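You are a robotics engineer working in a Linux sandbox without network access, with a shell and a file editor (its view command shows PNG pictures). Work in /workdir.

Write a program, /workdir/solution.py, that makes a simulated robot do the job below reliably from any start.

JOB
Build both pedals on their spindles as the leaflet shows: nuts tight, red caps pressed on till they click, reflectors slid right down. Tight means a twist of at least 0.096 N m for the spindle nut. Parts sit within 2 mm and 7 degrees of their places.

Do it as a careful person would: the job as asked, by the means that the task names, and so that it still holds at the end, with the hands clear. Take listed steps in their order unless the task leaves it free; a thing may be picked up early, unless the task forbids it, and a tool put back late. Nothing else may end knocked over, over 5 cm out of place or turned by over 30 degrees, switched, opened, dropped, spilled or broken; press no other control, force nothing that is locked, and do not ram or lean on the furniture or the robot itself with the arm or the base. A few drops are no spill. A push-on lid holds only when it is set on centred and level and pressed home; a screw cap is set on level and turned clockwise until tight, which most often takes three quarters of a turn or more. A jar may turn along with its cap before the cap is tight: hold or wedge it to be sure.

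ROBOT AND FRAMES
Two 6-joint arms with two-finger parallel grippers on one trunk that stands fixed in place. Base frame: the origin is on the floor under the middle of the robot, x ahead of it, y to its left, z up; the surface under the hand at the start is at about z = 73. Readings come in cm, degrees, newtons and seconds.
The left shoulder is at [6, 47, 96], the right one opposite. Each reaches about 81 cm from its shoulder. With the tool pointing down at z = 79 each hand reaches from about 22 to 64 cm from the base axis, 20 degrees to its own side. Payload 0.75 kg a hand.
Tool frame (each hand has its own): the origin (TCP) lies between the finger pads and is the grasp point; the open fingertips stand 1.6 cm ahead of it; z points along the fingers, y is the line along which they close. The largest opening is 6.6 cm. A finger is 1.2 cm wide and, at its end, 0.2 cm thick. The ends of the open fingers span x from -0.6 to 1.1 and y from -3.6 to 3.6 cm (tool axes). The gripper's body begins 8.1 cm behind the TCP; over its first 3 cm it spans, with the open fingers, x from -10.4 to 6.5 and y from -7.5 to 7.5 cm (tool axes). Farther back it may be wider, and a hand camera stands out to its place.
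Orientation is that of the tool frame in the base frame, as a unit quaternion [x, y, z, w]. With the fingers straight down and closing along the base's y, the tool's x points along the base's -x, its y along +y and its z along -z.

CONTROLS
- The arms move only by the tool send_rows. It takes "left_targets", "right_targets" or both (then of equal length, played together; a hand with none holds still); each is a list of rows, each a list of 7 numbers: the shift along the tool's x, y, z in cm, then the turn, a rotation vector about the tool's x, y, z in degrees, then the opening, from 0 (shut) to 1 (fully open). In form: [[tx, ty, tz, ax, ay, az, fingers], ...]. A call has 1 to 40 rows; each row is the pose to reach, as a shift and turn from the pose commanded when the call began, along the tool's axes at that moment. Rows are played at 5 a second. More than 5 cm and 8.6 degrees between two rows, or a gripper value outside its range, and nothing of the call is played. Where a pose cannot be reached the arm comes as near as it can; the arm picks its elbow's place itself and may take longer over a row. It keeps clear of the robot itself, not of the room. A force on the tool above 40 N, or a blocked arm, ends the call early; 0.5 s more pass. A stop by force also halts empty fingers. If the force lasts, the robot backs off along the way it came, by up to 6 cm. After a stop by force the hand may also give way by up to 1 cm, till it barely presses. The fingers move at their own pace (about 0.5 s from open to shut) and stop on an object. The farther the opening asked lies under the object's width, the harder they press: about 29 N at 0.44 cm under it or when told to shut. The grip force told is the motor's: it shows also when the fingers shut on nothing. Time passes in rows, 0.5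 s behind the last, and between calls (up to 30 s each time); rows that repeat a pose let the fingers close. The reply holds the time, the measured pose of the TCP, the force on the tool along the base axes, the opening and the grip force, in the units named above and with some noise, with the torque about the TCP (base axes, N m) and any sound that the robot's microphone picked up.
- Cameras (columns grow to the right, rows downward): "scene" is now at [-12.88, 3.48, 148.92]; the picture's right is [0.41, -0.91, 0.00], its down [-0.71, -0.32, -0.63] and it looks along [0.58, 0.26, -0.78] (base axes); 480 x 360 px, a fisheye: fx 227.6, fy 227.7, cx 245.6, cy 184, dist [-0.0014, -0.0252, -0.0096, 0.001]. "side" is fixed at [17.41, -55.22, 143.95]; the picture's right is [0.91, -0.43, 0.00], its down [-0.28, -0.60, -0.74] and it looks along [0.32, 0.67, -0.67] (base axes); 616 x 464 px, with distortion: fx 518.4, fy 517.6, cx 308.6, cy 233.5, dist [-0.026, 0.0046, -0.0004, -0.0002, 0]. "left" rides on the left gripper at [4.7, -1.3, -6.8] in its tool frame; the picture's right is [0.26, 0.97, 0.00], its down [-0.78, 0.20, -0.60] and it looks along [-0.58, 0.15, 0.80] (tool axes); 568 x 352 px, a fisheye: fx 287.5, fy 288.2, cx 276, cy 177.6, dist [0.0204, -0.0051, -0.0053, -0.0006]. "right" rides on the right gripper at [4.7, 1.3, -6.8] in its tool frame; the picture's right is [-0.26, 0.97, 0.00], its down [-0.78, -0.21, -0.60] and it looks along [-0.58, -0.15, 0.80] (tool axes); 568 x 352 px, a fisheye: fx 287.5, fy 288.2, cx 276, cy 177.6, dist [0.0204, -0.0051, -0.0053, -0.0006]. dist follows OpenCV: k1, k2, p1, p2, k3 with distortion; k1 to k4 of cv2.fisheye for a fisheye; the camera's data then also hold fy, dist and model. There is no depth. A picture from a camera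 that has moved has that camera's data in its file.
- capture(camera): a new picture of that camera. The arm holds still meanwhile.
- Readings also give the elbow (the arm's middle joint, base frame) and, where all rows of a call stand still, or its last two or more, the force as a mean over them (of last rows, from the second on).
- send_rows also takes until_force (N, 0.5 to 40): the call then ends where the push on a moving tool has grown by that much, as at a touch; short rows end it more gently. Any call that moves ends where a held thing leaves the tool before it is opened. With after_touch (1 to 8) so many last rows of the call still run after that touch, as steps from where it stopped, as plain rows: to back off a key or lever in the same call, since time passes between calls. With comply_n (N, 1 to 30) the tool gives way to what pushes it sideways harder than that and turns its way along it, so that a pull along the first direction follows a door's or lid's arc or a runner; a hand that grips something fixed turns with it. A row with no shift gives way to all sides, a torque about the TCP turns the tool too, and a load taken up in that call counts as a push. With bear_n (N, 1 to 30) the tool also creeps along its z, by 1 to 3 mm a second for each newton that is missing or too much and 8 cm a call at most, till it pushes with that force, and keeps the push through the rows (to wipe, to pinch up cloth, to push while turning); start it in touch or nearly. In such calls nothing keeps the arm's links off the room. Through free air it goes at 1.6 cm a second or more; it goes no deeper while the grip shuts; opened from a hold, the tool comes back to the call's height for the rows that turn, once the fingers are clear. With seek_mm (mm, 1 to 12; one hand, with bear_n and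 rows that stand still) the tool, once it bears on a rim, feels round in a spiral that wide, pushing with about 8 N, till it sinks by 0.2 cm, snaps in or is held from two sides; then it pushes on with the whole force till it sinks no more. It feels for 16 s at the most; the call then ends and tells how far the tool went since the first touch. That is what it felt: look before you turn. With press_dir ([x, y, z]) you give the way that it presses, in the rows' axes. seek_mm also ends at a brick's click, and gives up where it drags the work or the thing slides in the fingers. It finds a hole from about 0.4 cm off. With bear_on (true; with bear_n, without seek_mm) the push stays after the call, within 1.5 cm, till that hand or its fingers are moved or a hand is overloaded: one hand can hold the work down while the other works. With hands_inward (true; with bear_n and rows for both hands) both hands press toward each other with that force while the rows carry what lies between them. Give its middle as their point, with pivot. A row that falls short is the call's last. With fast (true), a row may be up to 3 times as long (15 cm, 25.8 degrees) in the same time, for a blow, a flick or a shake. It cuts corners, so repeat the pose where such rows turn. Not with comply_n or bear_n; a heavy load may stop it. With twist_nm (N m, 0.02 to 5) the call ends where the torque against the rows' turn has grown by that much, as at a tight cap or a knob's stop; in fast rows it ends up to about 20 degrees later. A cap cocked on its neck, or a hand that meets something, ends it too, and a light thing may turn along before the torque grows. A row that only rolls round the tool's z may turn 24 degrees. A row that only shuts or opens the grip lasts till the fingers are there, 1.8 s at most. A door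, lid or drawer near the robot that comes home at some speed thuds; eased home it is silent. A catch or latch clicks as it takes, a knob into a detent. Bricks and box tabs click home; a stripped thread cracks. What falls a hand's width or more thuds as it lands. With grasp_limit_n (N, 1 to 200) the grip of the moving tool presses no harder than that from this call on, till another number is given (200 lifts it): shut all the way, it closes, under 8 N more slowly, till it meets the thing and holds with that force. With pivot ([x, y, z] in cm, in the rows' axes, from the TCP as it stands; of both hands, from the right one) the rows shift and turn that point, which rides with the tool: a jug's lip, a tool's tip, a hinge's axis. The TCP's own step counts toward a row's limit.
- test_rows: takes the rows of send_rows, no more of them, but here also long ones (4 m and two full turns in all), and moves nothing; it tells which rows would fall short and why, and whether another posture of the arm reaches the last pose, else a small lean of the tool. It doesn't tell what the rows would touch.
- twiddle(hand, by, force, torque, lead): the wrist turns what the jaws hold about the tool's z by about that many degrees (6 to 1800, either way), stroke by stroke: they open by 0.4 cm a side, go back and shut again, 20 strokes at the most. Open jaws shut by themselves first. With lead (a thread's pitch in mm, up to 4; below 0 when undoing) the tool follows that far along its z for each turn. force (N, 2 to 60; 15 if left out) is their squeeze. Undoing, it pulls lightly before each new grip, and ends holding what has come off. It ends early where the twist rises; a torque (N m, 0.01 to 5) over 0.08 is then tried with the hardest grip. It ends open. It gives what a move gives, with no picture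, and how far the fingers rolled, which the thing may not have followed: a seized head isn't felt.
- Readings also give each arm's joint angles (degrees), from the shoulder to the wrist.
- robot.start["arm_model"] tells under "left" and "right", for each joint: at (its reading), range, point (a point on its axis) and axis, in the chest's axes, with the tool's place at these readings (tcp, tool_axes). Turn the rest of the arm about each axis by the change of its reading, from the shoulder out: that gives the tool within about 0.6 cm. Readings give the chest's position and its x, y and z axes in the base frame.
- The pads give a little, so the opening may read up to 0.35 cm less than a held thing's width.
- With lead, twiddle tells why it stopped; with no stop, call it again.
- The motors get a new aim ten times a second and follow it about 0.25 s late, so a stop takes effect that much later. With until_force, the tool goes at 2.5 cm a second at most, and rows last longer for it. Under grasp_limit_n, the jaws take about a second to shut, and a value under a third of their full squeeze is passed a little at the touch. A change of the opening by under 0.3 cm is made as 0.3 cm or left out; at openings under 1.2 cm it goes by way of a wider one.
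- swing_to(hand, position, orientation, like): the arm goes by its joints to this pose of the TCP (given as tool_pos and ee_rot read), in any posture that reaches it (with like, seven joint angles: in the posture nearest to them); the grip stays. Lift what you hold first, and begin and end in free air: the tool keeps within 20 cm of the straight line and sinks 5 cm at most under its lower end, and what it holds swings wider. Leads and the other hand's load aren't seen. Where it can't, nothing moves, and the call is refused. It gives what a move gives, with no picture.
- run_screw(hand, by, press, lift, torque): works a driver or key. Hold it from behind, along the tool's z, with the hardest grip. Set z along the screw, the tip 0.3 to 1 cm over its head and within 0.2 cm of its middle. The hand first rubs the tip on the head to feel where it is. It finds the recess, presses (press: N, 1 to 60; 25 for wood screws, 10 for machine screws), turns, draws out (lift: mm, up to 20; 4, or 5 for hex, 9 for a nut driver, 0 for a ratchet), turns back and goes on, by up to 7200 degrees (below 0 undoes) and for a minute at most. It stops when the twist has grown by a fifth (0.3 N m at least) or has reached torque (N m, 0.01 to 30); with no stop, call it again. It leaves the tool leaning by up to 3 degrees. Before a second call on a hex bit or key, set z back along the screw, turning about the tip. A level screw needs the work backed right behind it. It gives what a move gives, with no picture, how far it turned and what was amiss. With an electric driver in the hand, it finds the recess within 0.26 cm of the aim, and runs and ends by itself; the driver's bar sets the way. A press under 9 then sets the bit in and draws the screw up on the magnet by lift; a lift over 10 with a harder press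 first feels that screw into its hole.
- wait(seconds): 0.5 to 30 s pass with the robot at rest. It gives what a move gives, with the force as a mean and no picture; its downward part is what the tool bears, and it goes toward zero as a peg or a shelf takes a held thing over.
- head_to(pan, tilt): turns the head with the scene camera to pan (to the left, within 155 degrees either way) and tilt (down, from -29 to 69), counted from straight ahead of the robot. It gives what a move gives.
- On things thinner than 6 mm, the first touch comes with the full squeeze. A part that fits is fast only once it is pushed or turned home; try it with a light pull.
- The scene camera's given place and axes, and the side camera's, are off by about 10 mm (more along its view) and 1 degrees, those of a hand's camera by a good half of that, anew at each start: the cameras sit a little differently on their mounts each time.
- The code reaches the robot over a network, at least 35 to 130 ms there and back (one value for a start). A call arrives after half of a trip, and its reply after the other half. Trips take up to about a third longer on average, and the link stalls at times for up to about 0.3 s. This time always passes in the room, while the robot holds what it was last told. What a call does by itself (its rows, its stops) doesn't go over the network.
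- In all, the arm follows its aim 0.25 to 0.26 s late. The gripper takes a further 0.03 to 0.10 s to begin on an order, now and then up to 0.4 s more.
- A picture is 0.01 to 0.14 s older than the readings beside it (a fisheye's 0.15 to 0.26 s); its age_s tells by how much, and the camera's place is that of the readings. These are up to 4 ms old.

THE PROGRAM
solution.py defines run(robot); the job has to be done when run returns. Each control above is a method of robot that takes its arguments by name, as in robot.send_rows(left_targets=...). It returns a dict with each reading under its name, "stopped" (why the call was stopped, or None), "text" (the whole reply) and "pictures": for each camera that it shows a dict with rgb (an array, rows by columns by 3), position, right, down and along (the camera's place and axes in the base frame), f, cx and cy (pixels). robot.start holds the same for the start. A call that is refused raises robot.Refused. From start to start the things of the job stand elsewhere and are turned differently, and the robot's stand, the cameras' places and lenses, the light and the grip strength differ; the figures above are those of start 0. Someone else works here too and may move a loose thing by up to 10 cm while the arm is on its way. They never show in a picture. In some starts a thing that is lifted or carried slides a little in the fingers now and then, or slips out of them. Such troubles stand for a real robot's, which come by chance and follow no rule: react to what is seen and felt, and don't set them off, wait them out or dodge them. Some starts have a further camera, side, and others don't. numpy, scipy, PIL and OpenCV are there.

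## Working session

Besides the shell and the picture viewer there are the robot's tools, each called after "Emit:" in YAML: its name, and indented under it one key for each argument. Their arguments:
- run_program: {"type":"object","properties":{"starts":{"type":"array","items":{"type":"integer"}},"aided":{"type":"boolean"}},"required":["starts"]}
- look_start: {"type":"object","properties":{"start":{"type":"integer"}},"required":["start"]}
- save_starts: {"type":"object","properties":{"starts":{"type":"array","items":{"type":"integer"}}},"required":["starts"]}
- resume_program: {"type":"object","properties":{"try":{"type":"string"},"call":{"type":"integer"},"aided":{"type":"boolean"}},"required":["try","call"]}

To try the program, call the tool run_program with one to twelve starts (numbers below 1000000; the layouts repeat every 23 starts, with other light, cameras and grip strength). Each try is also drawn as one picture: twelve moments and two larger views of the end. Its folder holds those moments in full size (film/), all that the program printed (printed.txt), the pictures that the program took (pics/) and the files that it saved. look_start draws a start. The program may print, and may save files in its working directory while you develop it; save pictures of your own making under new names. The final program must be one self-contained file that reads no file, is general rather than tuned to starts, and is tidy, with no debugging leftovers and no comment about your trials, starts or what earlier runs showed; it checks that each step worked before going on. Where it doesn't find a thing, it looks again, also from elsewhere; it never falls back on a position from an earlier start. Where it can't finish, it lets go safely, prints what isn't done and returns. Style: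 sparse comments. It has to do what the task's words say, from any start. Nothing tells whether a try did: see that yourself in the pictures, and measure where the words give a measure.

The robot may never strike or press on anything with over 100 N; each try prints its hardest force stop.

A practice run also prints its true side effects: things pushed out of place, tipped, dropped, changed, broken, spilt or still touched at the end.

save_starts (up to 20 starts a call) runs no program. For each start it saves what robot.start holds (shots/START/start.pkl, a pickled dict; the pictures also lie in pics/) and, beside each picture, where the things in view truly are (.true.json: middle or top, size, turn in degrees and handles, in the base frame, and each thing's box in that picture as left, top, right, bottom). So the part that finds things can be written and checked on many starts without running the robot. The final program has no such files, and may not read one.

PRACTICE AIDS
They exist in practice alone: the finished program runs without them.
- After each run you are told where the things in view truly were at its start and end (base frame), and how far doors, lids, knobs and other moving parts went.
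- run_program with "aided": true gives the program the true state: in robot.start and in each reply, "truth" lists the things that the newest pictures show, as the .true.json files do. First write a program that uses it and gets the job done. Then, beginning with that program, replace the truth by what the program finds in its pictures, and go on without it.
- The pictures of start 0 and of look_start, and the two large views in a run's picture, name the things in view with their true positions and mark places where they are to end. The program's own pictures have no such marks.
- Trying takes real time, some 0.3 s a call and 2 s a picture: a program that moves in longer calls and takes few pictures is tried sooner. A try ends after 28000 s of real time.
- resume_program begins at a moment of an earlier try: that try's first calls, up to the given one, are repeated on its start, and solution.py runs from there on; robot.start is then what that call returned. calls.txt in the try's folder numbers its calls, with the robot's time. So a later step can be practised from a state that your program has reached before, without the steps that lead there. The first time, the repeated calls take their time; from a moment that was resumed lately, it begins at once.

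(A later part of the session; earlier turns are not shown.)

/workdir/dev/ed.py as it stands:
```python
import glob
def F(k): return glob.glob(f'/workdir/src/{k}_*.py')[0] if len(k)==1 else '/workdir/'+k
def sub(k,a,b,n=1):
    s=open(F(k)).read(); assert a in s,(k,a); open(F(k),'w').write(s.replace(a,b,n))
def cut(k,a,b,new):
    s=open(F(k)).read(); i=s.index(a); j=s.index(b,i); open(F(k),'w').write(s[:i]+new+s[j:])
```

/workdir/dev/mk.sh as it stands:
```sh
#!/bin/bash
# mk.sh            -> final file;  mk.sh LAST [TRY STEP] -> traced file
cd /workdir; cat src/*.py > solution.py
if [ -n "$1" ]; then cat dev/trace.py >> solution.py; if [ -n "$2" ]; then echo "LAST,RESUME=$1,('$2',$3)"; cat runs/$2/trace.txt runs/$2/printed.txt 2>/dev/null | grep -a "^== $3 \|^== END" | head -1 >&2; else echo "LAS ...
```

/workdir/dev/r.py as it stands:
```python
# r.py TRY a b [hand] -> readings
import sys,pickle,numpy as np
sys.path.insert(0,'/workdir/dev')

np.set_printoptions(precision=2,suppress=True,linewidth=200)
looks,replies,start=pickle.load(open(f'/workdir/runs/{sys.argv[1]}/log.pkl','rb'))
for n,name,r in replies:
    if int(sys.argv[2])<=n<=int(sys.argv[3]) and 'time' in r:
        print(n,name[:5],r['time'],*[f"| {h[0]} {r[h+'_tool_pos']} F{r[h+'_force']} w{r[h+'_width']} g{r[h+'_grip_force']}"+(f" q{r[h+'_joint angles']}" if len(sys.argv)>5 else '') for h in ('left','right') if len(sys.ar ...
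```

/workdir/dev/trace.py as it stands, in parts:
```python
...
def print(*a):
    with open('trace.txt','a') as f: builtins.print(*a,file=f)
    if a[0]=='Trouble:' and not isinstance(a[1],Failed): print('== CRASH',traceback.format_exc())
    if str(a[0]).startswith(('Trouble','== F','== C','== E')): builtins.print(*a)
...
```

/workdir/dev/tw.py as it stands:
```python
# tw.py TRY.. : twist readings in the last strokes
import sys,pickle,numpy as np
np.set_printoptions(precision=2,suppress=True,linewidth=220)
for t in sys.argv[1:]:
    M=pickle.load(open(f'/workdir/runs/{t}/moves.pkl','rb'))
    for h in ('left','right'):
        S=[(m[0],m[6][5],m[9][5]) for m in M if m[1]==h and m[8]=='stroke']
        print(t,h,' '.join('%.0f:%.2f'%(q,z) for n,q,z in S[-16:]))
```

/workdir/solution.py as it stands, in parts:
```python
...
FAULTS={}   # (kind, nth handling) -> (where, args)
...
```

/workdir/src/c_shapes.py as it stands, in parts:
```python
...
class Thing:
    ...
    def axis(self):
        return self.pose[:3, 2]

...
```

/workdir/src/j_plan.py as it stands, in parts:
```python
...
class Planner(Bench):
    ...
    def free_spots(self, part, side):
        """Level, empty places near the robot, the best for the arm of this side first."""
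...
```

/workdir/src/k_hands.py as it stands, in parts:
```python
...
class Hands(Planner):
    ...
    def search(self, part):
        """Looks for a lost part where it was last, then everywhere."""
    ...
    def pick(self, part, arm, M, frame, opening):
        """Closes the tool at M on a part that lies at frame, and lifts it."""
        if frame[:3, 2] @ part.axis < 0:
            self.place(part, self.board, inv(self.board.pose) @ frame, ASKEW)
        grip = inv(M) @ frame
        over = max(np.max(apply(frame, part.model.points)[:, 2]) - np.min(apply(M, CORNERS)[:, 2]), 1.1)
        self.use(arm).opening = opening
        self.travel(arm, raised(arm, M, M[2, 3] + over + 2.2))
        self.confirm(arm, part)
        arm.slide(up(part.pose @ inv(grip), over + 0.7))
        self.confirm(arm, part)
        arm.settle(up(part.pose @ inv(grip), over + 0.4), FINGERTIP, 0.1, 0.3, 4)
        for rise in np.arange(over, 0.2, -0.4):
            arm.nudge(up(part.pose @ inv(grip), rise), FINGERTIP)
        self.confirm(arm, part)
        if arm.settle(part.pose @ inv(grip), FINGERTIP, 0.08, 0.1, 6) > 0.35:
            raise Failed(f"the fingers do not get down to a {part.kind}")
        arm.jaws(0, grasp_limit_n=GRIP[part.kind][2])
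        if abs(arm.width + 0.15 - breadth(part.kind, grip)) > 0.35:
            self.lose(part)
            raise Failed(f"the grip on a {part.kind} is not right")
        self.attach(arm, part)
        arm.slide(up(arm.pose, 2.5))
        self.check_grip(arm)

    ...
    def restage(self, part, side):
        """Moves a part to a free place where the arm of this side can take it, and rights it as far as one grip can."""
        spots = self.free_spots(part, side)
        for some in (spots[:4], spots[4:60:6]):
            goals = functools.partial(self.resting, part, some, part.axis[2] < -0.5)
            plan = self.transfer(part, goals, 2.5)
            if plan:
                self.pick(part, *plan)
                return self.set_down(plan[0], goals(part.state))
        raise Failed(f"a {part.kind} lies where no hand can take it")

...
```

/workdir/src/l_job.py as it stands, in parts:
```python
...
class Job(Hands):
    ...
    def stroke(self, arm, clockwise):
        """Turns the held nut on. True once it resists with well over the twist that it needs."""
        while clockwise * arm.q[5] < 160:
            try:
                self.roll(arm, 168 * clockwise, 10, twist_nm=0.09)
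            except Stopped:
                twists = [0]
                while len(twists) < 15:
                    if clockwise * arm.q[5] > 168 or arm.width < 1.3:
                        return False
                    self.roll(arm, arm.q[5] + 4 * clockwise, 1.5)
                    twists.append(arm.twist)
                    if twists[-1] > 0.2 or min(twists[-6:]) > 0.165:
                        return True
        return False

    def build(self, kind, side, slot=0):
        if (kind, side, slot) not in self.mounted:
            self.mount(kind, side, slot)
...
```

View /workdir/runs/050_start27/film.png

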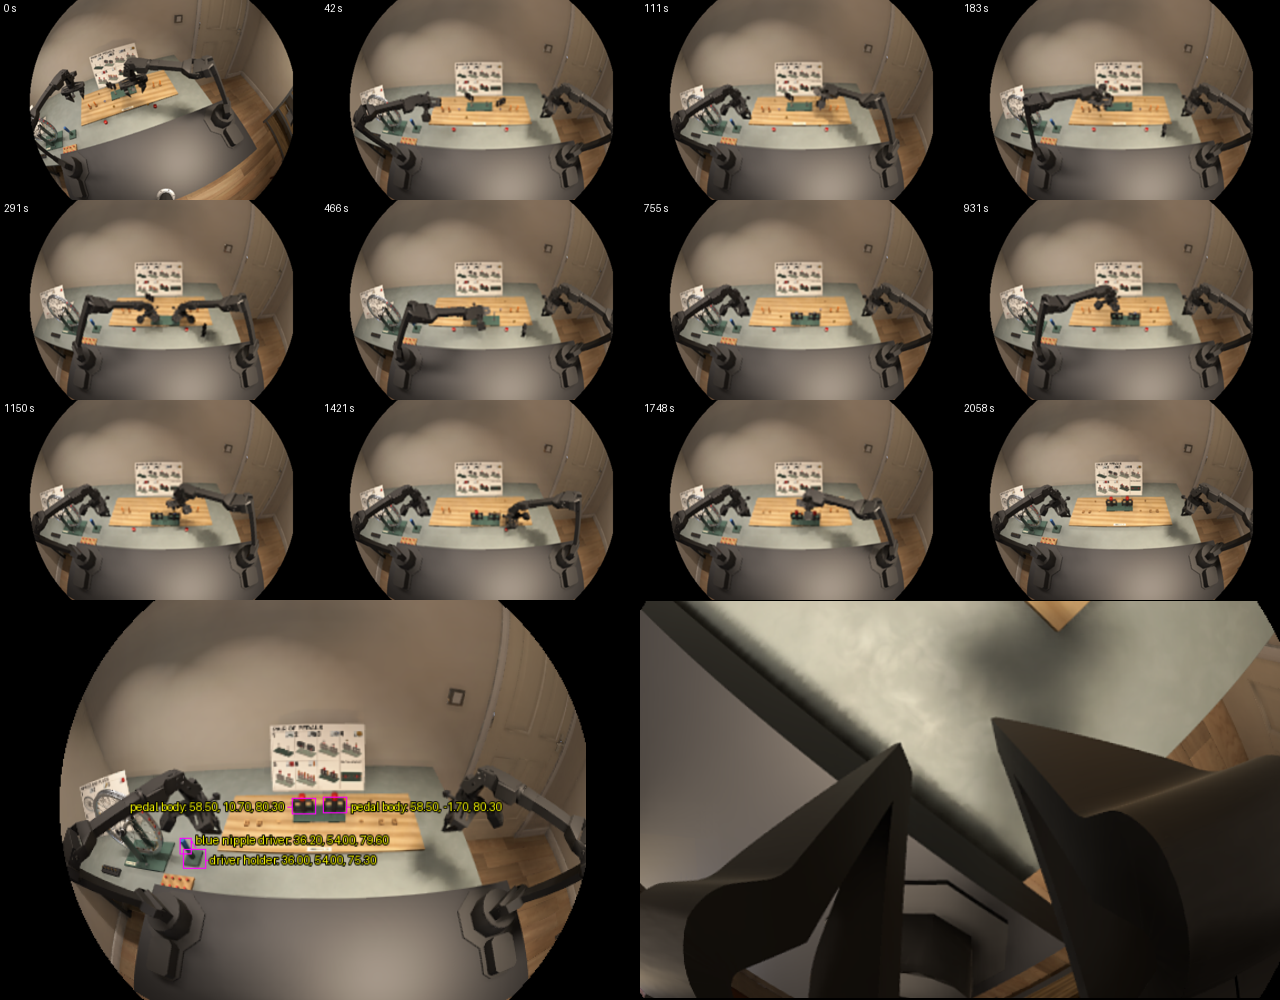

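```bash
cd /workdir/runs; grep -a -B4 -A6 "left the tool" 047_start0/trace.txt | cut -c1-190; echo; grep -a -B7 -A8 "grip on a cap" 047_start18/trace.txt | cut -c1-190; echo;  grep -a -B16 -m1 "lies where no hand" 049_start5/trace.txt | cut -c1-230; cat ../dev/v.py
```

```text
559   stroke (False, np.float64(-168.0), [0.2, 0.02, 0.03], 1.66)
563   look l b0.71 h0.65 0.80 nut[ 0.01  6.2  10.09] t[-1.  0.] y-50 [err[0.  0.  0.1] T0 z9.9 Y96] LOW:bearing0.00
565   stroke (False, np.float64(-168.0), [0.15, 0.06, 0.05], 1.66)
570    # send_rows ['stopped in row 14 (left hand): the torque grew by the amount asked; the commanded pose is now the measured one']
586    # send_rows ['stopped in row 8 (left hand): the held thing left the tool; the commanded pose is now the measured one']
587   stroke (False, np.float64(-72.0), [0.15, 0.18, -0.01], 0.0)
594    # send_rows ['stopped in row 2 (left hand): the torque grew by the amount asked; the commanded pose is now the measured one']
606   stroke (True, np.float64(130.0), [-0.17, -0.06, 0.22], 1.66)
610   look l b0.86 h0.92 1.00 nut[0.01 6.21 9.79] t[-1.  0.] y-50 [err[0. 0. 0.] T0 z9.8 Y-14] LOW:bearing0.00
== 8 the right nut call 611 cpu 21
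611 pick ('nut[  1.73 -17.07   0.02] t[-0. -0.] y0', 'right', 'tilt 10 az -120 flip 1 open 3.6')

778   look l b0.97 h0.54 - nut[ 0.02 -6.2   9.81] t[-0.  0.] y-30 [err[0.  0.  0.1] T0 z9.8 Y122]
778   recover ['cap[ -7.21 -17.7   -1.22] t[-0.  0.] y-2 [err[-0.2 -0.1 -0. ] T0 z-1.2 Y147]', 'cap[-2.16 26.56 -0.01] t[0. 0.] y-3 [err[-0.2 -0.  -0. ] T0 z0.0 Y-170]']
778 pick ('cap[-2.16 26.56 -0.01] t[0. 0.] y-3', 'left', 'tilt 10 az -50 flip 1 open 4.4')
782   look l b0.96 h0.33 0.92 cap[-2.17 26.56 -0.02] t[0. 0.] y-3 [err[-0.2 -0.  -0. ] T0 z0.0 Y-170] LOW:holder0.33
785   look l b0.81 h- 0.96 cap[-2.17 26.56 -0.02] t[0. 0.] y-3 [err[-0.2 -0.  -0. ] T0 z0.0 Y-170]
791   look l b0.89 h- 1.00 cap[-2.17 26.56 -0.02] t[0. 0.] y-3 [err[-0.2 -0.  -0. ] T0 z0.0 Y-170]
793 lose cap
Trouble: the grip on a cap is not right
801   look l b0.92 h0.68 - cap[-2.18 26.56 -0.02] t[0. 0.] y-3 [err[-0.2 -0.  -0. ] T0 z0.0 Y-170]
804   look l b0.93 h- - cap[-2.18 26.56 -0.02] t[0. 0.] y-3 [err[-0.2 -0.  -0. ] T0 z0.0 Y-170]
804   recover ['cap[ -7.21 -17.7   -1.22] t[-0.  0.] y-2 [err[-0.2 -0.1 -0. ] T0 z-1.2 Y147]', 'cap[-2.16 26.56 -0.02] t[-0.  0.] y-3 [err[-0.2 -0.  -0. ] T0 z0.0 Y-170]']
804 lose cap
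808   look l b0.92 h- - cap[-2.16 26.56 -0.02] t[-0.  0.] y-3 [err[-0.2 -0.  -0. ] T0 z0.0 Y-170]
811   look l b0.79 h0.93 - cap[-2.15 26.56 -0.02] t[-0.  0.] y-3 [err[-0.2 -0.  -0. ] T0 z0.0 Y-170]
814   look l b0.97 h0.54 - cap[-2.15 26.56 -0.02] t[-0.  0.] y-3 [err[-0.2 -0.  -0. ] T0 z0.0 Y-170]
814   recover ['cap[ -7.21 -17.7   -1.21] t[-0.  0.] y-2 [err[-0.2 -0.1 -0. ] T0 z-1.2 Y147]', 'cap[-2.15 26.52 -0.01] t[0. 0.] y-3 [err[-0.2 -0.1 -0. ] T0 z0.0 Y-170]']

1812   look l b1.00 h0.47 0.96 cap[-7.41 21.4  -1.23] t[-0. -0.] y-0 [err[-0.1 -0.  -0. ] T0 z-1.2 Y12]
1819   look l b0.99 h0.50 0.89 cap[-7.42 21.39 -1.23] t[ 0. -0.] y-0 [err[-0.1 -0.  -0. ] T0 z-1.2 Y12]
1824   attach 2.56
1827   look l b0.98 h0.85 0.98 cap[-7.28 21.45  1.28] t[ 0. -0.] y-0 [err[-0.1 -0.1 -0. ] T0 z1.3 Y12] in[-0.03 -0.01  2.68]
== FAULT ('cap', 1) ('mid', 0.5) 1827
1830    # send_rows ['heard: thud']
Trouble: forced drop
1832 lose cap
1838   look l b0.91 h0.63 - cap[-2.66 13.9  12.13] t[3. 6.] y-80 [err[ 3.4 11.2 13.1] T90 z-1.3 Y-48]
1841   look l b0.92 h1.00 - cap[-2.66 13.89 12.13] t[3. 6.] y-80 [err[ 3.4 11.2 13.1] T90 z-1.3 Y-48]
1841   recover ['cap[ -4.18 -21.76  -0.01] t[0. 0.] y-0 [err[ 0.  -0.1 -0. ] T0 z0.0 Y-49]', 'cap[-5.4   3.06 -0.18] t64 y-149 [err[-0.3 -0.1  0.2] T90 z-1.3 Y-48]']
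1841 lose cap
1844   look l b0.87 h0.56 - cap[-5.4   3.05 -0.19] t64 y-149 [err[-0.3 -0.1  0.2] T90 z-1.3 Y-48] LOW:bearing0.00
1848   look l b0.84 h0.63 - cap[-5.4   3.05 -0.18] t64 y-149 [err[-0.3 -0.1  0.2] T90 z-1.3 Y-48]
1853   look l b- h0.46 - cap[-5.4   3.05 -0.19] t64 y-149 [err[-0.3 -0.1  0.2] T90 z-1.3 Y-48]
1853   recover ['cap[ -4.16 -21.77  -0.02] t[0. 0.] y0 [err[ 0.  -0.1 -0. ] T0 z0.0 Y-49]', 'cap[-6.84  1.99  0.1 ] t91 y-145 [err[-0.  -0.1 -0. ] T90 z-1.3 Y-48]']
Trouble: a cap lies where no hand can take it
# v.py TRY call[:kind[:radius]] ...   overlays of the estimate on the program's pictures
from pm import *
def load(t):
    looks,replies,start=pickle.load(open(f'/workdir/runs/{t}/log.pkl','rb')); files=sorted((f for f in glob.glob(f'/workdir/runs/{t}/pics/*.png') if not f.split('/')[-1].startswith('000')),key=lambda f:int(f.split('/')[-1].split('_')[0]))
    caps=[r for r in replies if r[1]=='capture']; files=files[len(files)-len(caps):]
    return looks,replies,start,{r[0]:(f,r[2]) for r,f in zip(caps,files)}
def view(L,n):
    l=min(L[0],key=lambda l:abs(l[0]-n)); f,r=L[3][l[0]]; v=View({**r['pictures'][l[1]],'rgb':cv2.imread(f)[...,::-1]}); v.pose=l[2]; v.hidden=finger_mask(v,l[3],l[4]); v.truth=r.get('truth')
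    T=[Thing(k,M) for k,M in l[5]]; uv=grid(np.arange(5,568,16),np.arange(5,352,16)); uv=uv[v.shows(uv)&(seen_through(v,uv,T)[1]==STUFF['wood'])]
    if len(uv)>30: v.tint=np.median(v.tone[uv[:,1],uv[:,0]],0)-TONES[STUFF['wood']]
    return v,T,l
if __name__=='__main__':
    L=load(sys.argv[1]); ims=[]
    for a in sys.argv[2:]:
        a=a.split(':'); v,T,l=view(L,int(a[0])); raw=a[-1]=='raw'
        if len(a)>1 and a[1]!='raw':
            r=int(a[2]) if len(a)>2 and a[2]!='raw' else 70; t=min((t for t in T if t.kind.startswith(a[1])),key=lambda t:norm(t.middle-v.pose[:3,3])); im=wire(v,[] if raw else T,around(v,t.middle,r),210/r)
        else:
            im=wire(v,[] if raw else T,(0,0,568,352),1); im[cv2.morphologyEx(v.hidden.astype(np.uint8),cv2.MORPH_GRADIENT,np.ones((2,2)))>0]=(255,0,255)
        cv2.putText(im,str(l[0]),(3,14),0,.5,(255,255,255)); ims.append(im)
    sheet(ims,1300//max(i.shape[1] for i in ims))
```

```bash
cd /workdir/dev; OMP_NUM_THREADS=1 python v.py 049_start5 1841:raw 1848:raw 1853:raw 1844:raw; python r.py 047_start18 791 794 l
```

```text
792 send_ 1247.8 | l [42.29, 26.51, 76.77] F[-4.7, 3.7, 2.2] w4.43 g0.0
793 send_ 1249.1 | l [42.34, 26.46, 76.81] F[1.6, -1.5, -1.5] w2.85 g0.0
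794 send_ 1250.5 | l [42.34, 26.44, 76.81] F[-2.7, 0.6, -0.2] w2.58 g12.5
```

View /tmp/a.png

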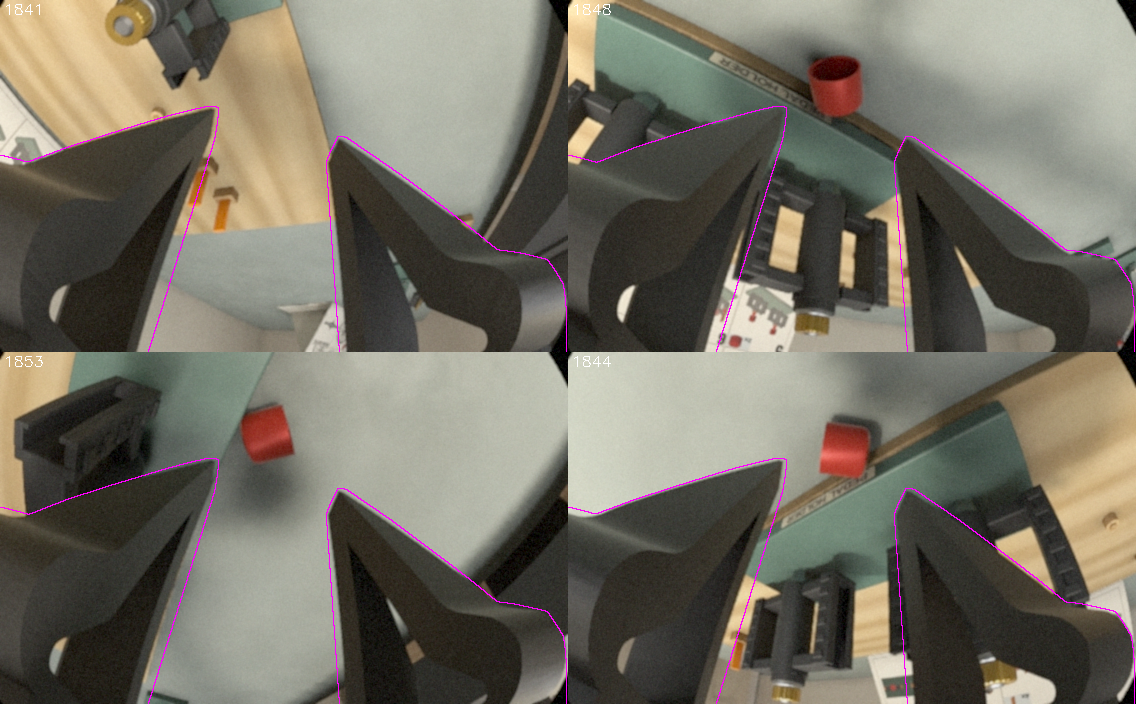

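```bash
cd /workdir/dev; python - <<'E'
from ed import *
sub('k','''        spots = self.free_spots(part, side)
        for some in (spots[:4], spots[4:60:6]):
            goals = functools.partial(self.resting, part, some, part.axis[2] < -0.5)
''','''        spots, inverted = self.free_spots(part, side), part.axis[2] < -0.5
        for some, lying in ((spots[:4], inverted), (spots[4:60:6], inverted), (spots[:30:5], True)):
            goals = functools.partial(self.resting, part, some, lying)
''')
sub('k',"FINGERTIP, 0.08, 0.1, 6) > 0.35","FINGERTIP, 0.08, 0.1, 9) > 0.35")
sub('l','''                        return True
        return False
''','''                        return True
                if np.mean(twists[-10:]) > 0.14:
                    return True
        return False
''')
E
cat > sl.py <<'E'
# sl.py TRY.. : changes of the held part's place between looks
import sys,re,numpy as np
for t in sys.argv[1:]:
    last=None
    for l in open(f'/workdir/runs/{t}/trace.txt',errors='ignore'):
        if ' pick ' in l: last=None; pushed=False
        if ' sink ' in l: pushed=True
        m=re.search(r' in\[([^\]]*)\]',l)
        if m:
            p=np.array(m.group(1).split(),float)
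            if last is not None and np.abs(p-last).max()>0.14 and not pushed: print(t,l[:100].strip(),last,p)
            last=p
E
cd ../runs; python ../dev/sl.py 045* 047* 050*; grep -a -B6 -A3 "left the tool" 042_start9/printed.txt 043_start13/printed.txt | cut -c1-200
```

```text
045_start0 1178   look r b0.98 h0.94 0.64 ref[-1.88 -2.87  9.63] t[ 2. -0.] y112 [err[0.1 0.1 0.1] T3 z9.5 Y-69 [-0.38  0.02  5.83] [-0.56 -0.03  5.8 ]
047_start0 987   look l b0.94 h0.66 0.88 ref[-0.24  2.55  9.04] t[ 2. -0.] y90 [err[-0.   0.  -0.2] T2 z9.2 Y-9 [-0.86 -0.02  5.78] [-1.11 -0.04  6.04]
047_start11 288   look r b0.91 h- 0.99 bod[-0.12 -6.21 11.12] t[-0. -0.] y149 [err[ 0.1 -0.1  0.1] T0 z11.0 Y147 [-4.46 -0.01  5.8 ] [-4.67 -0.    6.05]
047_start18 994   look l b0.73 h0.80 1.00 ref[-0.29  2.3   9.29] t[-0.  1.] y89 [err[-0.1  0.  -0.1] T1 z9.3 Y-8 [-1.03 -0.19  5.9 ] [-0.97 -0.06  5.72]
047_start19 731   look l b0.91 h- 0.94 cap[-0.15 22.64  3.95] t93 y113 [err[-0.2 -0.1 -0. ] T92 z2.4 Y-50] in[ 0 [-0.04  0.    0.78] [ 0.01 -0.    0.62]
047_start19 934   look l b0.63 h0.62 0.78 ref[-0.37  2.25  9.54] t[3. 1.] y89 [err[-0.1  0.  -0.1] T3 z9.6 Y-88] [-0.91 -0.3   6.06] [-1.02 -0.12  5.85]
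050_start27 256   look l b0.89 h0.77 0.94 bod[-0.33  6.   11.49] t[-1. -0.] y59 [err[0.  0.1 0.1] T1 z11.4 Y56] [-4.   -0.07  6.27] [-4.03 -0.04  6.57]
050_start27 560   look r b0.94 h1.00 1.00 bea[ 0.08 -6.07 11.61] t[-0. -0.] y139 [err[-0.   0.   0.2] T0 z11.4 Y [-0.05  0.01  1.55] [-0.07  0.01  1.71]
050_start27 1050   look l b0.92 h0.71 0.88 ref[-0.74  2.21  8.69] t[5. 0.] y91 [err[-0.1 -0.1 -0.3] T4 z8.9 Y-92 [-0.85 -0.08  5.88] [-1.21 -0.03  6.  ]
050_start27 1126   look l b0.93 h0.73 0.79 ref[-0.35 10.13  9.16] t[3. 0.] y90 [err[0.  0.  0.1] T3 z9.0 Y-92] i [ 0.17 -0.03  5.75] [-0.03 -0.02  5.69]
050_start35 954   look l b0.93 h0.77 0.96 ref[0.03 2.52 9.61] t[1. 1.] y90 [err[0.  0.1 0. ] T1 z9.6 Y-90] in[-0 [-0.9  -0.23  5.97] [-0.92 -0.06  5.7 ]
050_start40 1162   look l b0.93 h0.51 0.92 ref[-0.1  10.   10.18] t[1. 1.] y90 [err[0.  0.  0.1] T2 z10.1 Y-87] [-0.54 -0.15  5.97] [-0.69 -0.07  5.81]
042_start9/printed.txt-84   recover ['bod[  5.81 -16.89   0.02] t[-0.  0.] y72 [err[0. 0. 0.] T0 z0.0 Y-108]', 'bod[ 8.26 16.59  0.01] t[ 0. -0.] y147 [err[-0. -0.  0.] T0 z0.0 Y147]', 'cap[-8.71 24.9
042_start9/printed.txt-84 take_holder hol[0. 0. 0.] t[-0. -0.] y0
042_start9/printed.txt-88   look l b0.94 h0.76 0.76 hol[0. 0. 0.] t[-0. -0.] y0
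042_start9/printed.txt-91   look l b0.96 h0.80 0.80 hol[0. 0. 0.] t[-0. -0.] y0
042_start9/printed.txt-96   look r b0.88 h0.80 0.80 hol[0. 0. 0.] t[-0. -0.] y0
042_start9/printed.txt-99   look r b0.74 h0.77 0.77 hol[0. 0. 0.] t[-0. -0.] y0
042_start9/printed.txt:103    # send_rows ['stopped in row 25 (right hand): the held thing left the tool; the commanded pose is now the measured one']
042_start9/printed.txt:Trouble: stopped in row 25 (right hand): the held thing left the tool; the commanded pose is now the measured one
042_start9/printed.txt-109 take_holder hol[0. 0. 0.] t[-0. -0.] y0
042_start9/printed.txt-114   look l b1.00 h0.92 0.92 hol[0. 0. 0.] t[-0. -0.] y0
042_start9/printed.txt-117   look l b0.98 h0.96 0.96 hol[0. 0. 0.] t[-0. -0.] y0
--
043_start13/printed.txt-221 pick ('bod[ 23.29 -15.08   0.02] t[-0.  0.] y129', 'right', 'tilt 40 az -173 flip 1 open 4.3')
043_start13/printed.txt-227   look r b0.80 h- 0.85 bod[ 23.31 -15.09   0.02] t[-0.  0.] y129 [err[0.1 0.2 0. ] T0 z0.0 Y-52]
043_start13/printed.txt-230   look r b0.88 h- 0.87 bod[ 23.32 -15.09   0.02] t[-0.  0.] y129 [err[0.1 0.2 0. ] T0 z0.0 Y-52]
043_start13/printed.txt-233   look r b0.87 h- 0.81 bod[ 23.32 -15.1    0.02] t[-0.  0.] y129 [err[0.1 0.2 0. ] T0 z0.0 Y-52]
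043_start13/printed.txt-238   attach 2.4
043_start13/printed.txt-241   look r b0.94 h- 0.51 bod[ 22.97 -14.9    1.89] t[ 0. -1.] y132 [err[0.1 0.3 0.1] T1 z1.8 Y-42] in[-4.04  0.    6.39]
043_start13/printed.txt:242    # send_rows ['stopped in row 6 (right hand): the held thing left the tool; the commanded pose is now the measured one']
043_start13/printed.txt:Trouble: stopped in row 6 (right hand): the held thing left the tool; the commanded pose is now the measured one
043_start13/printed.txt-245 lose body
043_start13/printed.txt-249   look r b0.84 h0.68 - bod[ 22.64 -14.93   7.73] t[ 1. -0.] y132 [err[0.2 0.2 7.7] T0 z0.0 Y-46] LOW:bearing0.16
043_start13/printed.txt-252   look r b0.65 h0.66 - bod[ 22.64 -14.93   7.73] t[ 1. -0.] y132 [err[0.2 0.2 7.7] T0 z0.0 Y-46]
```

```bash
cd /workdir; dev/mk.sh 17; cat > dev/rf.py <<'E'
_run=run
def run(robot):
    r=np.random.default_rng(int(sum(robot.start['right_joint angles'])*10+robot.start['pictures']['left']['rgb'].sum()))
    for k,p,n in (('body',.4,3),('bearing',.4,3),('nut',.5,3),('cap',.6,3),('reflector',1,3),('reflector',.7,6)):
        if r.random()<p: FAULTS[k,int(r.integers(1,n))]=('mid',round(float(r.uniform(.02,1)),2))
    _run(robot)
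E
cat dev/rf.py >> solution.py; python -c "import solution"
```

```text
(no output)
```

Emit:
run_program:
  starts: [45,29,33,39,44,24]
  aided: true

```text
start 45: the program ran to its end; ended at 2255 s after 1559 calls; force stops 0; side effects: none; picture: runs/051_start45/film.png
truly, at the start (base frame, cm): pedal body middle [67.8, 20.3, 77.7], turned -40.0 degrees; pedal bearing middle [55.5, 21.0, 75.3], turned -90.0 degrees; amber reflector middle [54.5, 29.0, 77.0], turned -90.0 degrees; amber reflector middle [54.5, 34.5, 77.0], turned -90.0 degrees; pedal body middle [63.3, -13.6, 77.7], turned -18.0 degrees; pedal bearing middle [55.5, -12.0, 75.3], turned -90.0 degrees; amber reflector middle [54.5, -20.0, 77.0], turned -90.0 degrees; amber reflector middle [54.5, -25.5, 77.0], turned -90.0 degrees; spindle nut middle [40.2, 14.8, 73.9], turned -88.0 degrees; dust cap middle [49.2, 27.3, 75.3], turned 59.0 degrees; spindle nut middle [48.6, -12.7, 74.6], turned 141.0 degrees; dust cap middle [35.9, -18.1, 74.1], turned 163.0 degrees; blue nipple driver middle [36.2, 54.0, 79.6], turned -90.0 degrees; pedal parts board middle [56.5, 4.5, 74.7], turned -90.0 degrees; pedal holder middle [58.5, 4.5, 79.6], turned -90.0 degrees; driver holder middle [36.0, 54.0, 75.3], turned -90.0 degrees
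truly, at the end (base frame, cm): pedal body middle [58.4, 10.7, 80.3], turned -90.0 degrees; pedal bearing middle [58.3, 10.7, 83.7], turned -70.0 degrees; amber reflector middle [58.3, 6.7, 80.3], turned -90.0 degrees; amber reflector middle [58.4, 14.5, 80.3], turned -90.0 degrees; pedal body middle [58.4, -1.8, 80.3], turned -89.0 degrees; pedal bearing middle [58.4, -1.7, 83.7], turned -81.0 degrees; amber reflector middle [58.4, -5.6, 80.3], turned -89.0 degrees; amber reflector middle [58.3, 2.1, 80.3], turned -89.0 degrees; spindle nut middle [58.4, 10.7, 84.4], turned -6.0 degrees; dust cap middle [58.4, 10.7, 84.3], turned -171.0 degrees; spindle nut middle [58.4, -1.7, 84.4], turned 102.0 degrees; dust cap middle [58.4, -1.8, 84.3], turned -146.0 degrees; blue nipple driver middle [36.2, 54.0, 79.6], turned -90.0 degrees; rim plug middle [21.7, 52.6, 75.2], turned -90.0 degrees; driver holder middle [36.0, 54.0, 75.3], turned -90.0 degrees; rim plug middle [21.7, 56.2, 75.2], turned -90.0 degrees
Trouble: stopped in row 3 (right hand): the held thing left the tool; the commanded pose is now the measured one
== FAULT ('cap', 2) ('mid', 0.73) 869
Trouble: forced drop
== FAULT ('reflector', 1) ('mid', 0.2) 1090
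Trouble: forced drop
Trouble: the grip on a reflector is not right
== END call 1559 cpu 59

start 29: the program ran to its end; ended at 1830 s after 1271 calls; force stops 0; side effects: none; picture: runs/051_start29/film.png
truly, at the start (base frame, cm): pedal body middle [62.3, 20.7, 77.7], turned -113.0 degrees; pedal bearing middle [55.5, 16.0, 75.3], turned -90.0 degrees; amber reflector middle [54.5, 24.0, 77.0], turned -90.0 degrees; amber reflector middle [54.5, 29.5, 77.0], turned -90.0 degrees; pedal body middle [65.2, -16.2, 77.7], turned -25.0 degrees; pedal bearing middle [55.5, -17.0, 75.3], turned -90.0 degrees; amber reflector middle [54.5, -25.0, 77.0], turned -90.0 degrees; amber reflector middle [54.5, -30.5, 77.0], turned -90.0 degrees; spindle nut middle [43.0, 8.6, 74.6], turned 155.0 degrees; dust cap middle [43.4, 22.0, 75.3], turned 163.0 degrees; spindle nut middle [39.7, -17.1, 73.4], turned -40.0 degrees; dust cap middle [46.5, -25.0, 75.3], turned -90.0 degrees; blue nipple driver middle [36.2, 49.0, 79.6], turned -90.0 degrees; pedal parts board middle [56.5, -0.5, 74.7], turned -90.0 degrees; pedal holder middle [58.5, -0.5, 79.6], turned -90.0 degrees; rim plug middle [25.3, 47.6, 75.2], turned -90.0 degrees
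truly, at the end (base frame, cm): pedal body middle [45.7, 6.0, 80.3], turned -92.0 degrees; pedal bearing middle [45.7, 6.0, 83.7], turned -157.0 degrees; amber reflector middle [45.6, 2.1, 80.3], turned -94.0 degrees; amber reflector middle [52.8, 13.8, 74.5], turned 180.0 degrees; pedal body middle [45.3, -6.4, 80.3], turned -92.0 degrees; pedal bearing middle [45.3, -6.4, 83.7], turned -116.0 degrees; amber reflector middle [53.6, -25.0, 77.0], turned -90.0 degrees; amber reflector middle [53.6, -30.4, 77.0], turned -90.0 degrees; spindle nut middle [45.7, 6.0, 84.4], turned 170.0 degrees; dust cap middle [45.7, 6.0, 84.3], turned 9.0 degrees; spindle nut middle [45.3, -6.4, 84.4], turned 47.0 degrees; dust cap middle [45.3, -6.4, 84.3], turned 128.0 degrees; pedal parts board middle [55.6, -0.5, 74.7], turned -90.0 degrees; pedal holder middle [45.5, -0.2, 79.6], turned -92.0 degrees; blue nipple driver middle [36.2, 49.0, 79.6], turned -90.0 degrees; pedal leaflet middle [83.9, 0.7, 86.3], turned -89.0 degrees
== FAULT ('bearing', 1) ('mid', 0.54) 413
Trouble: forced drop
== FAULT ('nut', 2) ('mid', 0.05) 616
Trouble: forced drop
== FAULT ('reflector', 1) ('mid', 0.68) 1051
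Trouble: forced drop
Trouble: a reflector lies where no hand can take it
Trouble: a reflector lies where no hand can take it
Trouble: a reflector lies where no hand can take it
Trouble: a reflector lies where no hand can take it
Trouble: a reflector lies where no hand can take it
Trouble: a reflector lies where no hand can take it
Trouble: a reflector lies where no hand can take it
== FAILED the left outer reflector

start 33: the program ran to its end; ended at 1563 s after 984 calls; force stops 1, the hardest at 40 N; side effects: none; picture: runs/051_start33/film.png
truly, at the start (base frame, cm): pedal body middle [62.3, 16.3, 77.7], turned -142.0 degrees; pedal bearing middle [55.5, 11.0, 75.3], turned -90.0 degrees; amber reflector middle [54.5, 19.0, 77.0], turned -90.0 degrees; amber reflector middle [54.5, 24.5, 77.0], turned -90.0 degrees; pedal body middle [68.3, -27.9, 77.7], turned -69.0 degrees; pedal bearing middle [55.5, -22.0, 75.3], turned -90.0 degrees; amber reflector middle [54.5, -30.0, 77.0], turned -90.0 degrees; amber reflector middle [54.5, -35.5, 77.0], turned -90.0 degrees; spindle nut middle [47.3, 3.6, 74.6], turned -27.0 degrees; dust cap middle [50.4, 19.8, 75.3], turned -35.0 degrees; spindle nut middle [41.3, -20.8, 74.6], turned 24.0 degrees; dust cap middle [46.5, -30.0, 75.3], turned -90.0 degrees; blue nipple driver middle [36.2, 44.0, 79.6], turned -90.0 degrees; rim plug middle [25.3, 42.6, 75.2], turned -90.0 degrees; rim plug middle [21.7, 42.6, 75.2], turned -90.0 degrees; driver holder middle [36.0, 44.0, 75.3], turned -90.0 degrees
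truly, at the end (base frame, cm): pedal body middle [44.5, 5.9, 80.3], turned 90.0 degrees; pedal bearing middle [44.5, 5.9, 83.7], turned -100.0 degrees; amber reflector middle [53.7, 19.4, 77.0], turned -90.0 degrees; amber reflector middle [53.7, 24.9, 77.0], turned -90.0 degrees; pedal body middle [44.6, -6.5, 80.3], turned 90.0 degrees; pedal bearing middle [44.6, -6.5, 83.7], turned -72.0 degrees; amber reflector middle [53.7, -29.6, 77.0], turned -90.0 degrees; amber reflector middle [53.7, -35.1, 77.0], turned -90.0 degrees; spindle nut middle [44.5, 5.9, 84.4], turned 14.0 degrees; dust cap middle [44.5, 5.9, 84.3], turned -15.0 degrees; spindle nut middle [44.6, -6.5, 84.4], turned -135.0 degrees; dust cap middle [50.5, -8.3, 75.3], turned 26.0 degrees; pedal parts board middle [55.6, -5.1, 74.7], turned -90.0 degrees; pedal holder middle [44.5, -0.3, 79.6], turned -90.0 degrees; blue nipple driver middle [36.2, 44.0, 79.6], turned -90.0 degrees; driver holder middle [36.0, 44.0, 75.3], turned -90.0 degrees
Trouble: a nut does not lie as it seemed to
== FAULT ('cap', 2) ('mid', 0.88) 894
Trouble: forced drop
Trouble: a cap lies where no hand can take it
Trouble: a cap lies where no hand can take it
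Trouble: a cap lies where no hand can take it
Trouble: a cap lies where no hand can take it
Trouble: a cap lies where no hand can take it
Trouble: a cap lies where no hand can take it
== FAILED the right cap

start 39: the program ran to its end; ended at 628 s after 415 calls; force stops 0; side effects: none; picture: runs/051_start39/film.png
truly, at the start (base frame, cm): pedal body middle [69.4, 16.6, 77.7], turned -72.0 degrees; pedal bearing middle [55.5, 21.0, 75.3], turned -90.0 degrees; amber reflector middle [54.5, 29.0, 77.0], turned -90.0 degrees; amber reflector middle [54.5, 34.5, 77.0], turned -90.0 degrees; pedal body middle [65.5, -12.4, 77.7], turned -2.0 degrees; pedal bearing middle [55.5, -12.0, 75.3], turned -90.0 degrees; amber reflector middle [54.5, -20.0, 77.0], turned -90.0 degrees; amber reflector middle [54.5, -25.5, 77.0], turned -90.0 degrees; spindle nut middle [35.4, 20.4, 73.4], turned 58.0 degrees; dust cap middle [41.9, 23.7, 75.3], turned 140.0 degrees; spindle nut middle [34.9, -6.2, 73.4], turned -101.0 degrees; dust cap middle [46.5, -20.0, 75.3], turned -90.0 degrees; blue nipple driver middle [36.2, 54.0, 79.6], turned -90.0 degrees; driver holder middle [36.0, 54.0, 75.3], turned -90.0 degrees; rim plug middle [25.3, 52.6, 75.2], turned -90.0 degrees; rim plug middle [21.7, 52.6, 75.2], turned -90.0 degrees
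truly, at the end (base frame, cm): pedal body middle [44.9, 5.9, 80.3], turned -91.0 degrees; pedal bearing middle [54.6, 20.6, 75.3], turned -90.0 degrees; amber reflector middle [53.6, 28.6, 77.0], turned -90.0 degrees; amber reflector middle [53.6, 34.1, 77.0], turned -90.0 degrees; pedal body middle [50.3, -12.1, 76.1], turned 82.0 degrees; pedal bearing middle [54.6, -12.5, 75.4], turned -91.0 degrees; amber reflector middle [53.6, -20.4, 77.0], turned -90.0 degrees; amber reflector middle [53.6, -25.9, 77.0], turned -90.0 degrees; spindle nut middle [35.4, 20.4, 73.4], turned 58.0 degrees; dust cap middle [41.0, 23.3, 75.3], turned 140.0 degrees; spindle nut middle [36.7, -21.4, 73.4], turned 49.0 degrees; dust cap middle [45.6, -20.4, 75.3], turned -90.0 degrees; pedal holder middle [44.8, -0.3, 79.6], turned -91.0 degrees; pedal parts board middle [55.5, 4.1, 74.7], turned -90.0 degrees; blue nipple driver middle [36.2, 54.0, 79.6], turned -90.0 degrees; rim plug middle [25.3, 52.6, 75.2], turned -90.0 degrees
== FAULT ('body', 2) ('mid', 0.84) 315
Trouble: forced drop
Trouble: a body lies where no hand can take it
Trouble: a body lies where no hand can take it
Trouble: a body lies where no hand can take it
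Trouble: a body lies where no hand can take it
Trouble: a body lies where no hand can take it
Trouble: a body lies where no hand can take it
== FAILED the right body

start 44: the program ran to its end; ended at 692 s after 477 calls; force stops 0; side effects: none; picture: runs/051_start44/film.png
truly, at the start (base frame, cm): pedal body middle [65.5, 10.5, 77.7], turned -147.0 degrees; pedal bearing middle [55.5, 11.0, 75.3], turned -90.0 degrees; amber reflector middle [54.5, 19.0, 77.0], turned -90.0 degrees; amber reflector middle [54.5, 24.5, 77.0], turned -90.0 degrees; pedal body middle [62.3, -27.4, 77.7], turned -67.0 degrees; pedal bearing middle [55.5, -22.0, 75.3], turned -90.0 degrees; amber reflector middle [54.5, -30.0, 77.0], turned -90.0 degrees; amber reflector middle [54.5, -35.5, 77.0], turned -90.0 degrees; spindle nut middle [48.5, 4.9, 74.6], turned 19.0 degrees; dust cap middle [42.2, 9.1, 75.3], turned -104.0 degrees; spindle nut middle [48.6, -21.8, 74.6], turned -69.0 degrees; dust cap middle [44.7, -29.4, 75.3], turned -30.0 degrees; pedal parts board middle [56.5, -5.5, 74.7], turned -90.0 degrees; pedal holder middle [58.5, -5.5, 79.6], turned -90.0 degrees; blue nipple driver middle [36.2, 44.0, 79.6], turned -90.0 degrees; rim plug middle [25.3, 42.6, 75.2], turned -90.0 degrees
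truly, at the end (base frame, cm): pedal body middle [45.6, 5.1, 80.3], turned -94.0 degrees; pedal bearing middle [51.3, 8.6, 74.5], turned -96.0 degrees; amber reflector middle [53.7, 19.3, 77.0], turned -90.0 degrees; amber reflector middle [53.7, 24.8, 77.0], turned -90.0 degrees; pedal body middle [44.7, -7.2, 80.3], turned -93.0 degrees; pedal bearing middle [54.7, -21.7, 75.3], turned -90.0 degrees; amber reflector middle [53.7, -29.7, 77.0], turned -90.0 degrees; amber reflector middle [53.7, -35.2, 77.0], turned -90.0 degrees; spindle nut middle [44.0, 27.2, 74.6], turned -141.0 degrees; dust cap middle [37.3, 20.9, 74.1], turned -44.0 degrees; spindle nut middle [47.8, -21.5, 74.6], turned -69.0 degrees; dust cap middle [43.9, -29.1, 75.3], turned -30.0 degrees; pedal holder middle [45.1, -1.1, 79.6], turned -94.0 degrees; pedal parts board middle [55.7, -5.2, 74.7], turned -90.0 degrees; blue nipple driver middle [36.2, 44.0, 79.6], turned -90.0 degrees; driver holder middle [36.0, 44.0, 75.3], turned -90.0 degrees
== FAULT ('body', 2) ('mid', 1.0) 392
Trouble: forced drop
== FAULT ('bearing', 1) ('mid', 0.38) 448
Trouble: forced drop
Trouble: a bearing lies where no hand can take it
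Trouble: a bearing lies where no hand can take it
Trouble: a bearing lies where no hand can take it
Trouble: a bearing lies where no hand can take it
Trouble: a bearing lies where no hand can take it
Trouble: a bearing lies where no hand can take it
== FAILED the left bearing

start 24: the program ran to its end; ended at 534 s after 328 calls; force stops 0; side effects: none; picture: runs/051_start24/film.png
truly, at the start (base frame, cm): pedal body middle [67.1, 13.0, 77.7], turned 76.0 degrees; pedal bearing middle [55.5, 11.0, 75.3], turned -90.0 degrees; amber reflector middle [54.5, 19.0, 77.0], turned -90.0 degrees; amber reflector middle [54.5, 24.5, 77.0], turned -90.0 degrees; pedal body middle [69.0, -25.4, 77.7], turned -108.0 degrees; pedal bearing middle [55.5, -22.0, 75.3], turned -90.0 degrees; amber reflector middle [54.5, -30.0, 77.0], turned -90.0 degrees; amber reflector middle [54.5, -35.5, 77.0], turned -90.0 degrees; spindle nut middle [42.8, 1.6, 74.6], turned 107.0 degrees; dust cap middle [39.1, 14.4, 74.1], turned -82.0 degrees; spindle nut middle [47.0, -22.0, 74.6], turned -90.0 degrees; dust cap middle [43.2, -26.7, 75.3], turned -118.0 degrees; blue nipple driver middle [36.2, 44.0, 79.6], turned -90.0 degrees; pedal parts board middle [56.5, -5.5, 74.7], turned -90.0 degrees; pedal holder middle [58.5, -5.5, 79.6], turned -90.0 degrees; rim plug middle [25.3, 42.6, 75.2], turned -90.0 degrees
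truly, at the end (base frame, cm): pedal body middle [50.5, 7.5, 76.5], turned -133.0 degrees; pedal bearing middle [54.7, 11.4, 75.3], turned -90.0 degrees; amber reflector middle [53.6, 19.4, 77.0], turned -90.0 degrees; amber reflector middle [53.6, 24.9, 77.0], turned -90.0 degrees; pedal body middle [68.2, -25.0, 77.7], turned -108.0 degrees; pedal bearing middle [54.7, -21.6, 75.3], turned -90.0 degrees; amber reflector middle [53.6, -29.6, 77.0], turned -90.0 degrees; amber reflector middle [53.7, -35.1, 77.0], turned -90.0 degrees; spindle nut middle [37.1, 23.7, 73.4], turned -44.0 degrees; dust cap middle [38.8, 14.4, 74.1], turned -82.0 degrees; spindle nut middle [46.2, -21.6, 74.6], turned -90.0 degrees; dust cap middle [42.4, -26.3, 75.3], turned -118.0 degrees; pedal holder middle [44.5, -0.6, 79.6], turned -89.0 degrees; pedal parts board middle [55.6, -5.1, 74.7], turned -90.0 degrees; blue nipple driver middle [36.2, 44.0, 79.6], turned -90.0 degrees; pedal leaflet middle [83.2, -5.5, 86.3], turned -90.0 degrees
== FAULT ('body', 1) ('mid', 0.73) 191
Trouble: forced drop
Trouble: a body lies where no hand can take it
Trouble: a body lies where no hand can take it
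Trouble: a body lies where no hand can take it
Trouble: a place is out of reach
Trouble: a body lies where no hand can take it
Trouble: a body lies where no hand can take it
== FAILED the left body
```

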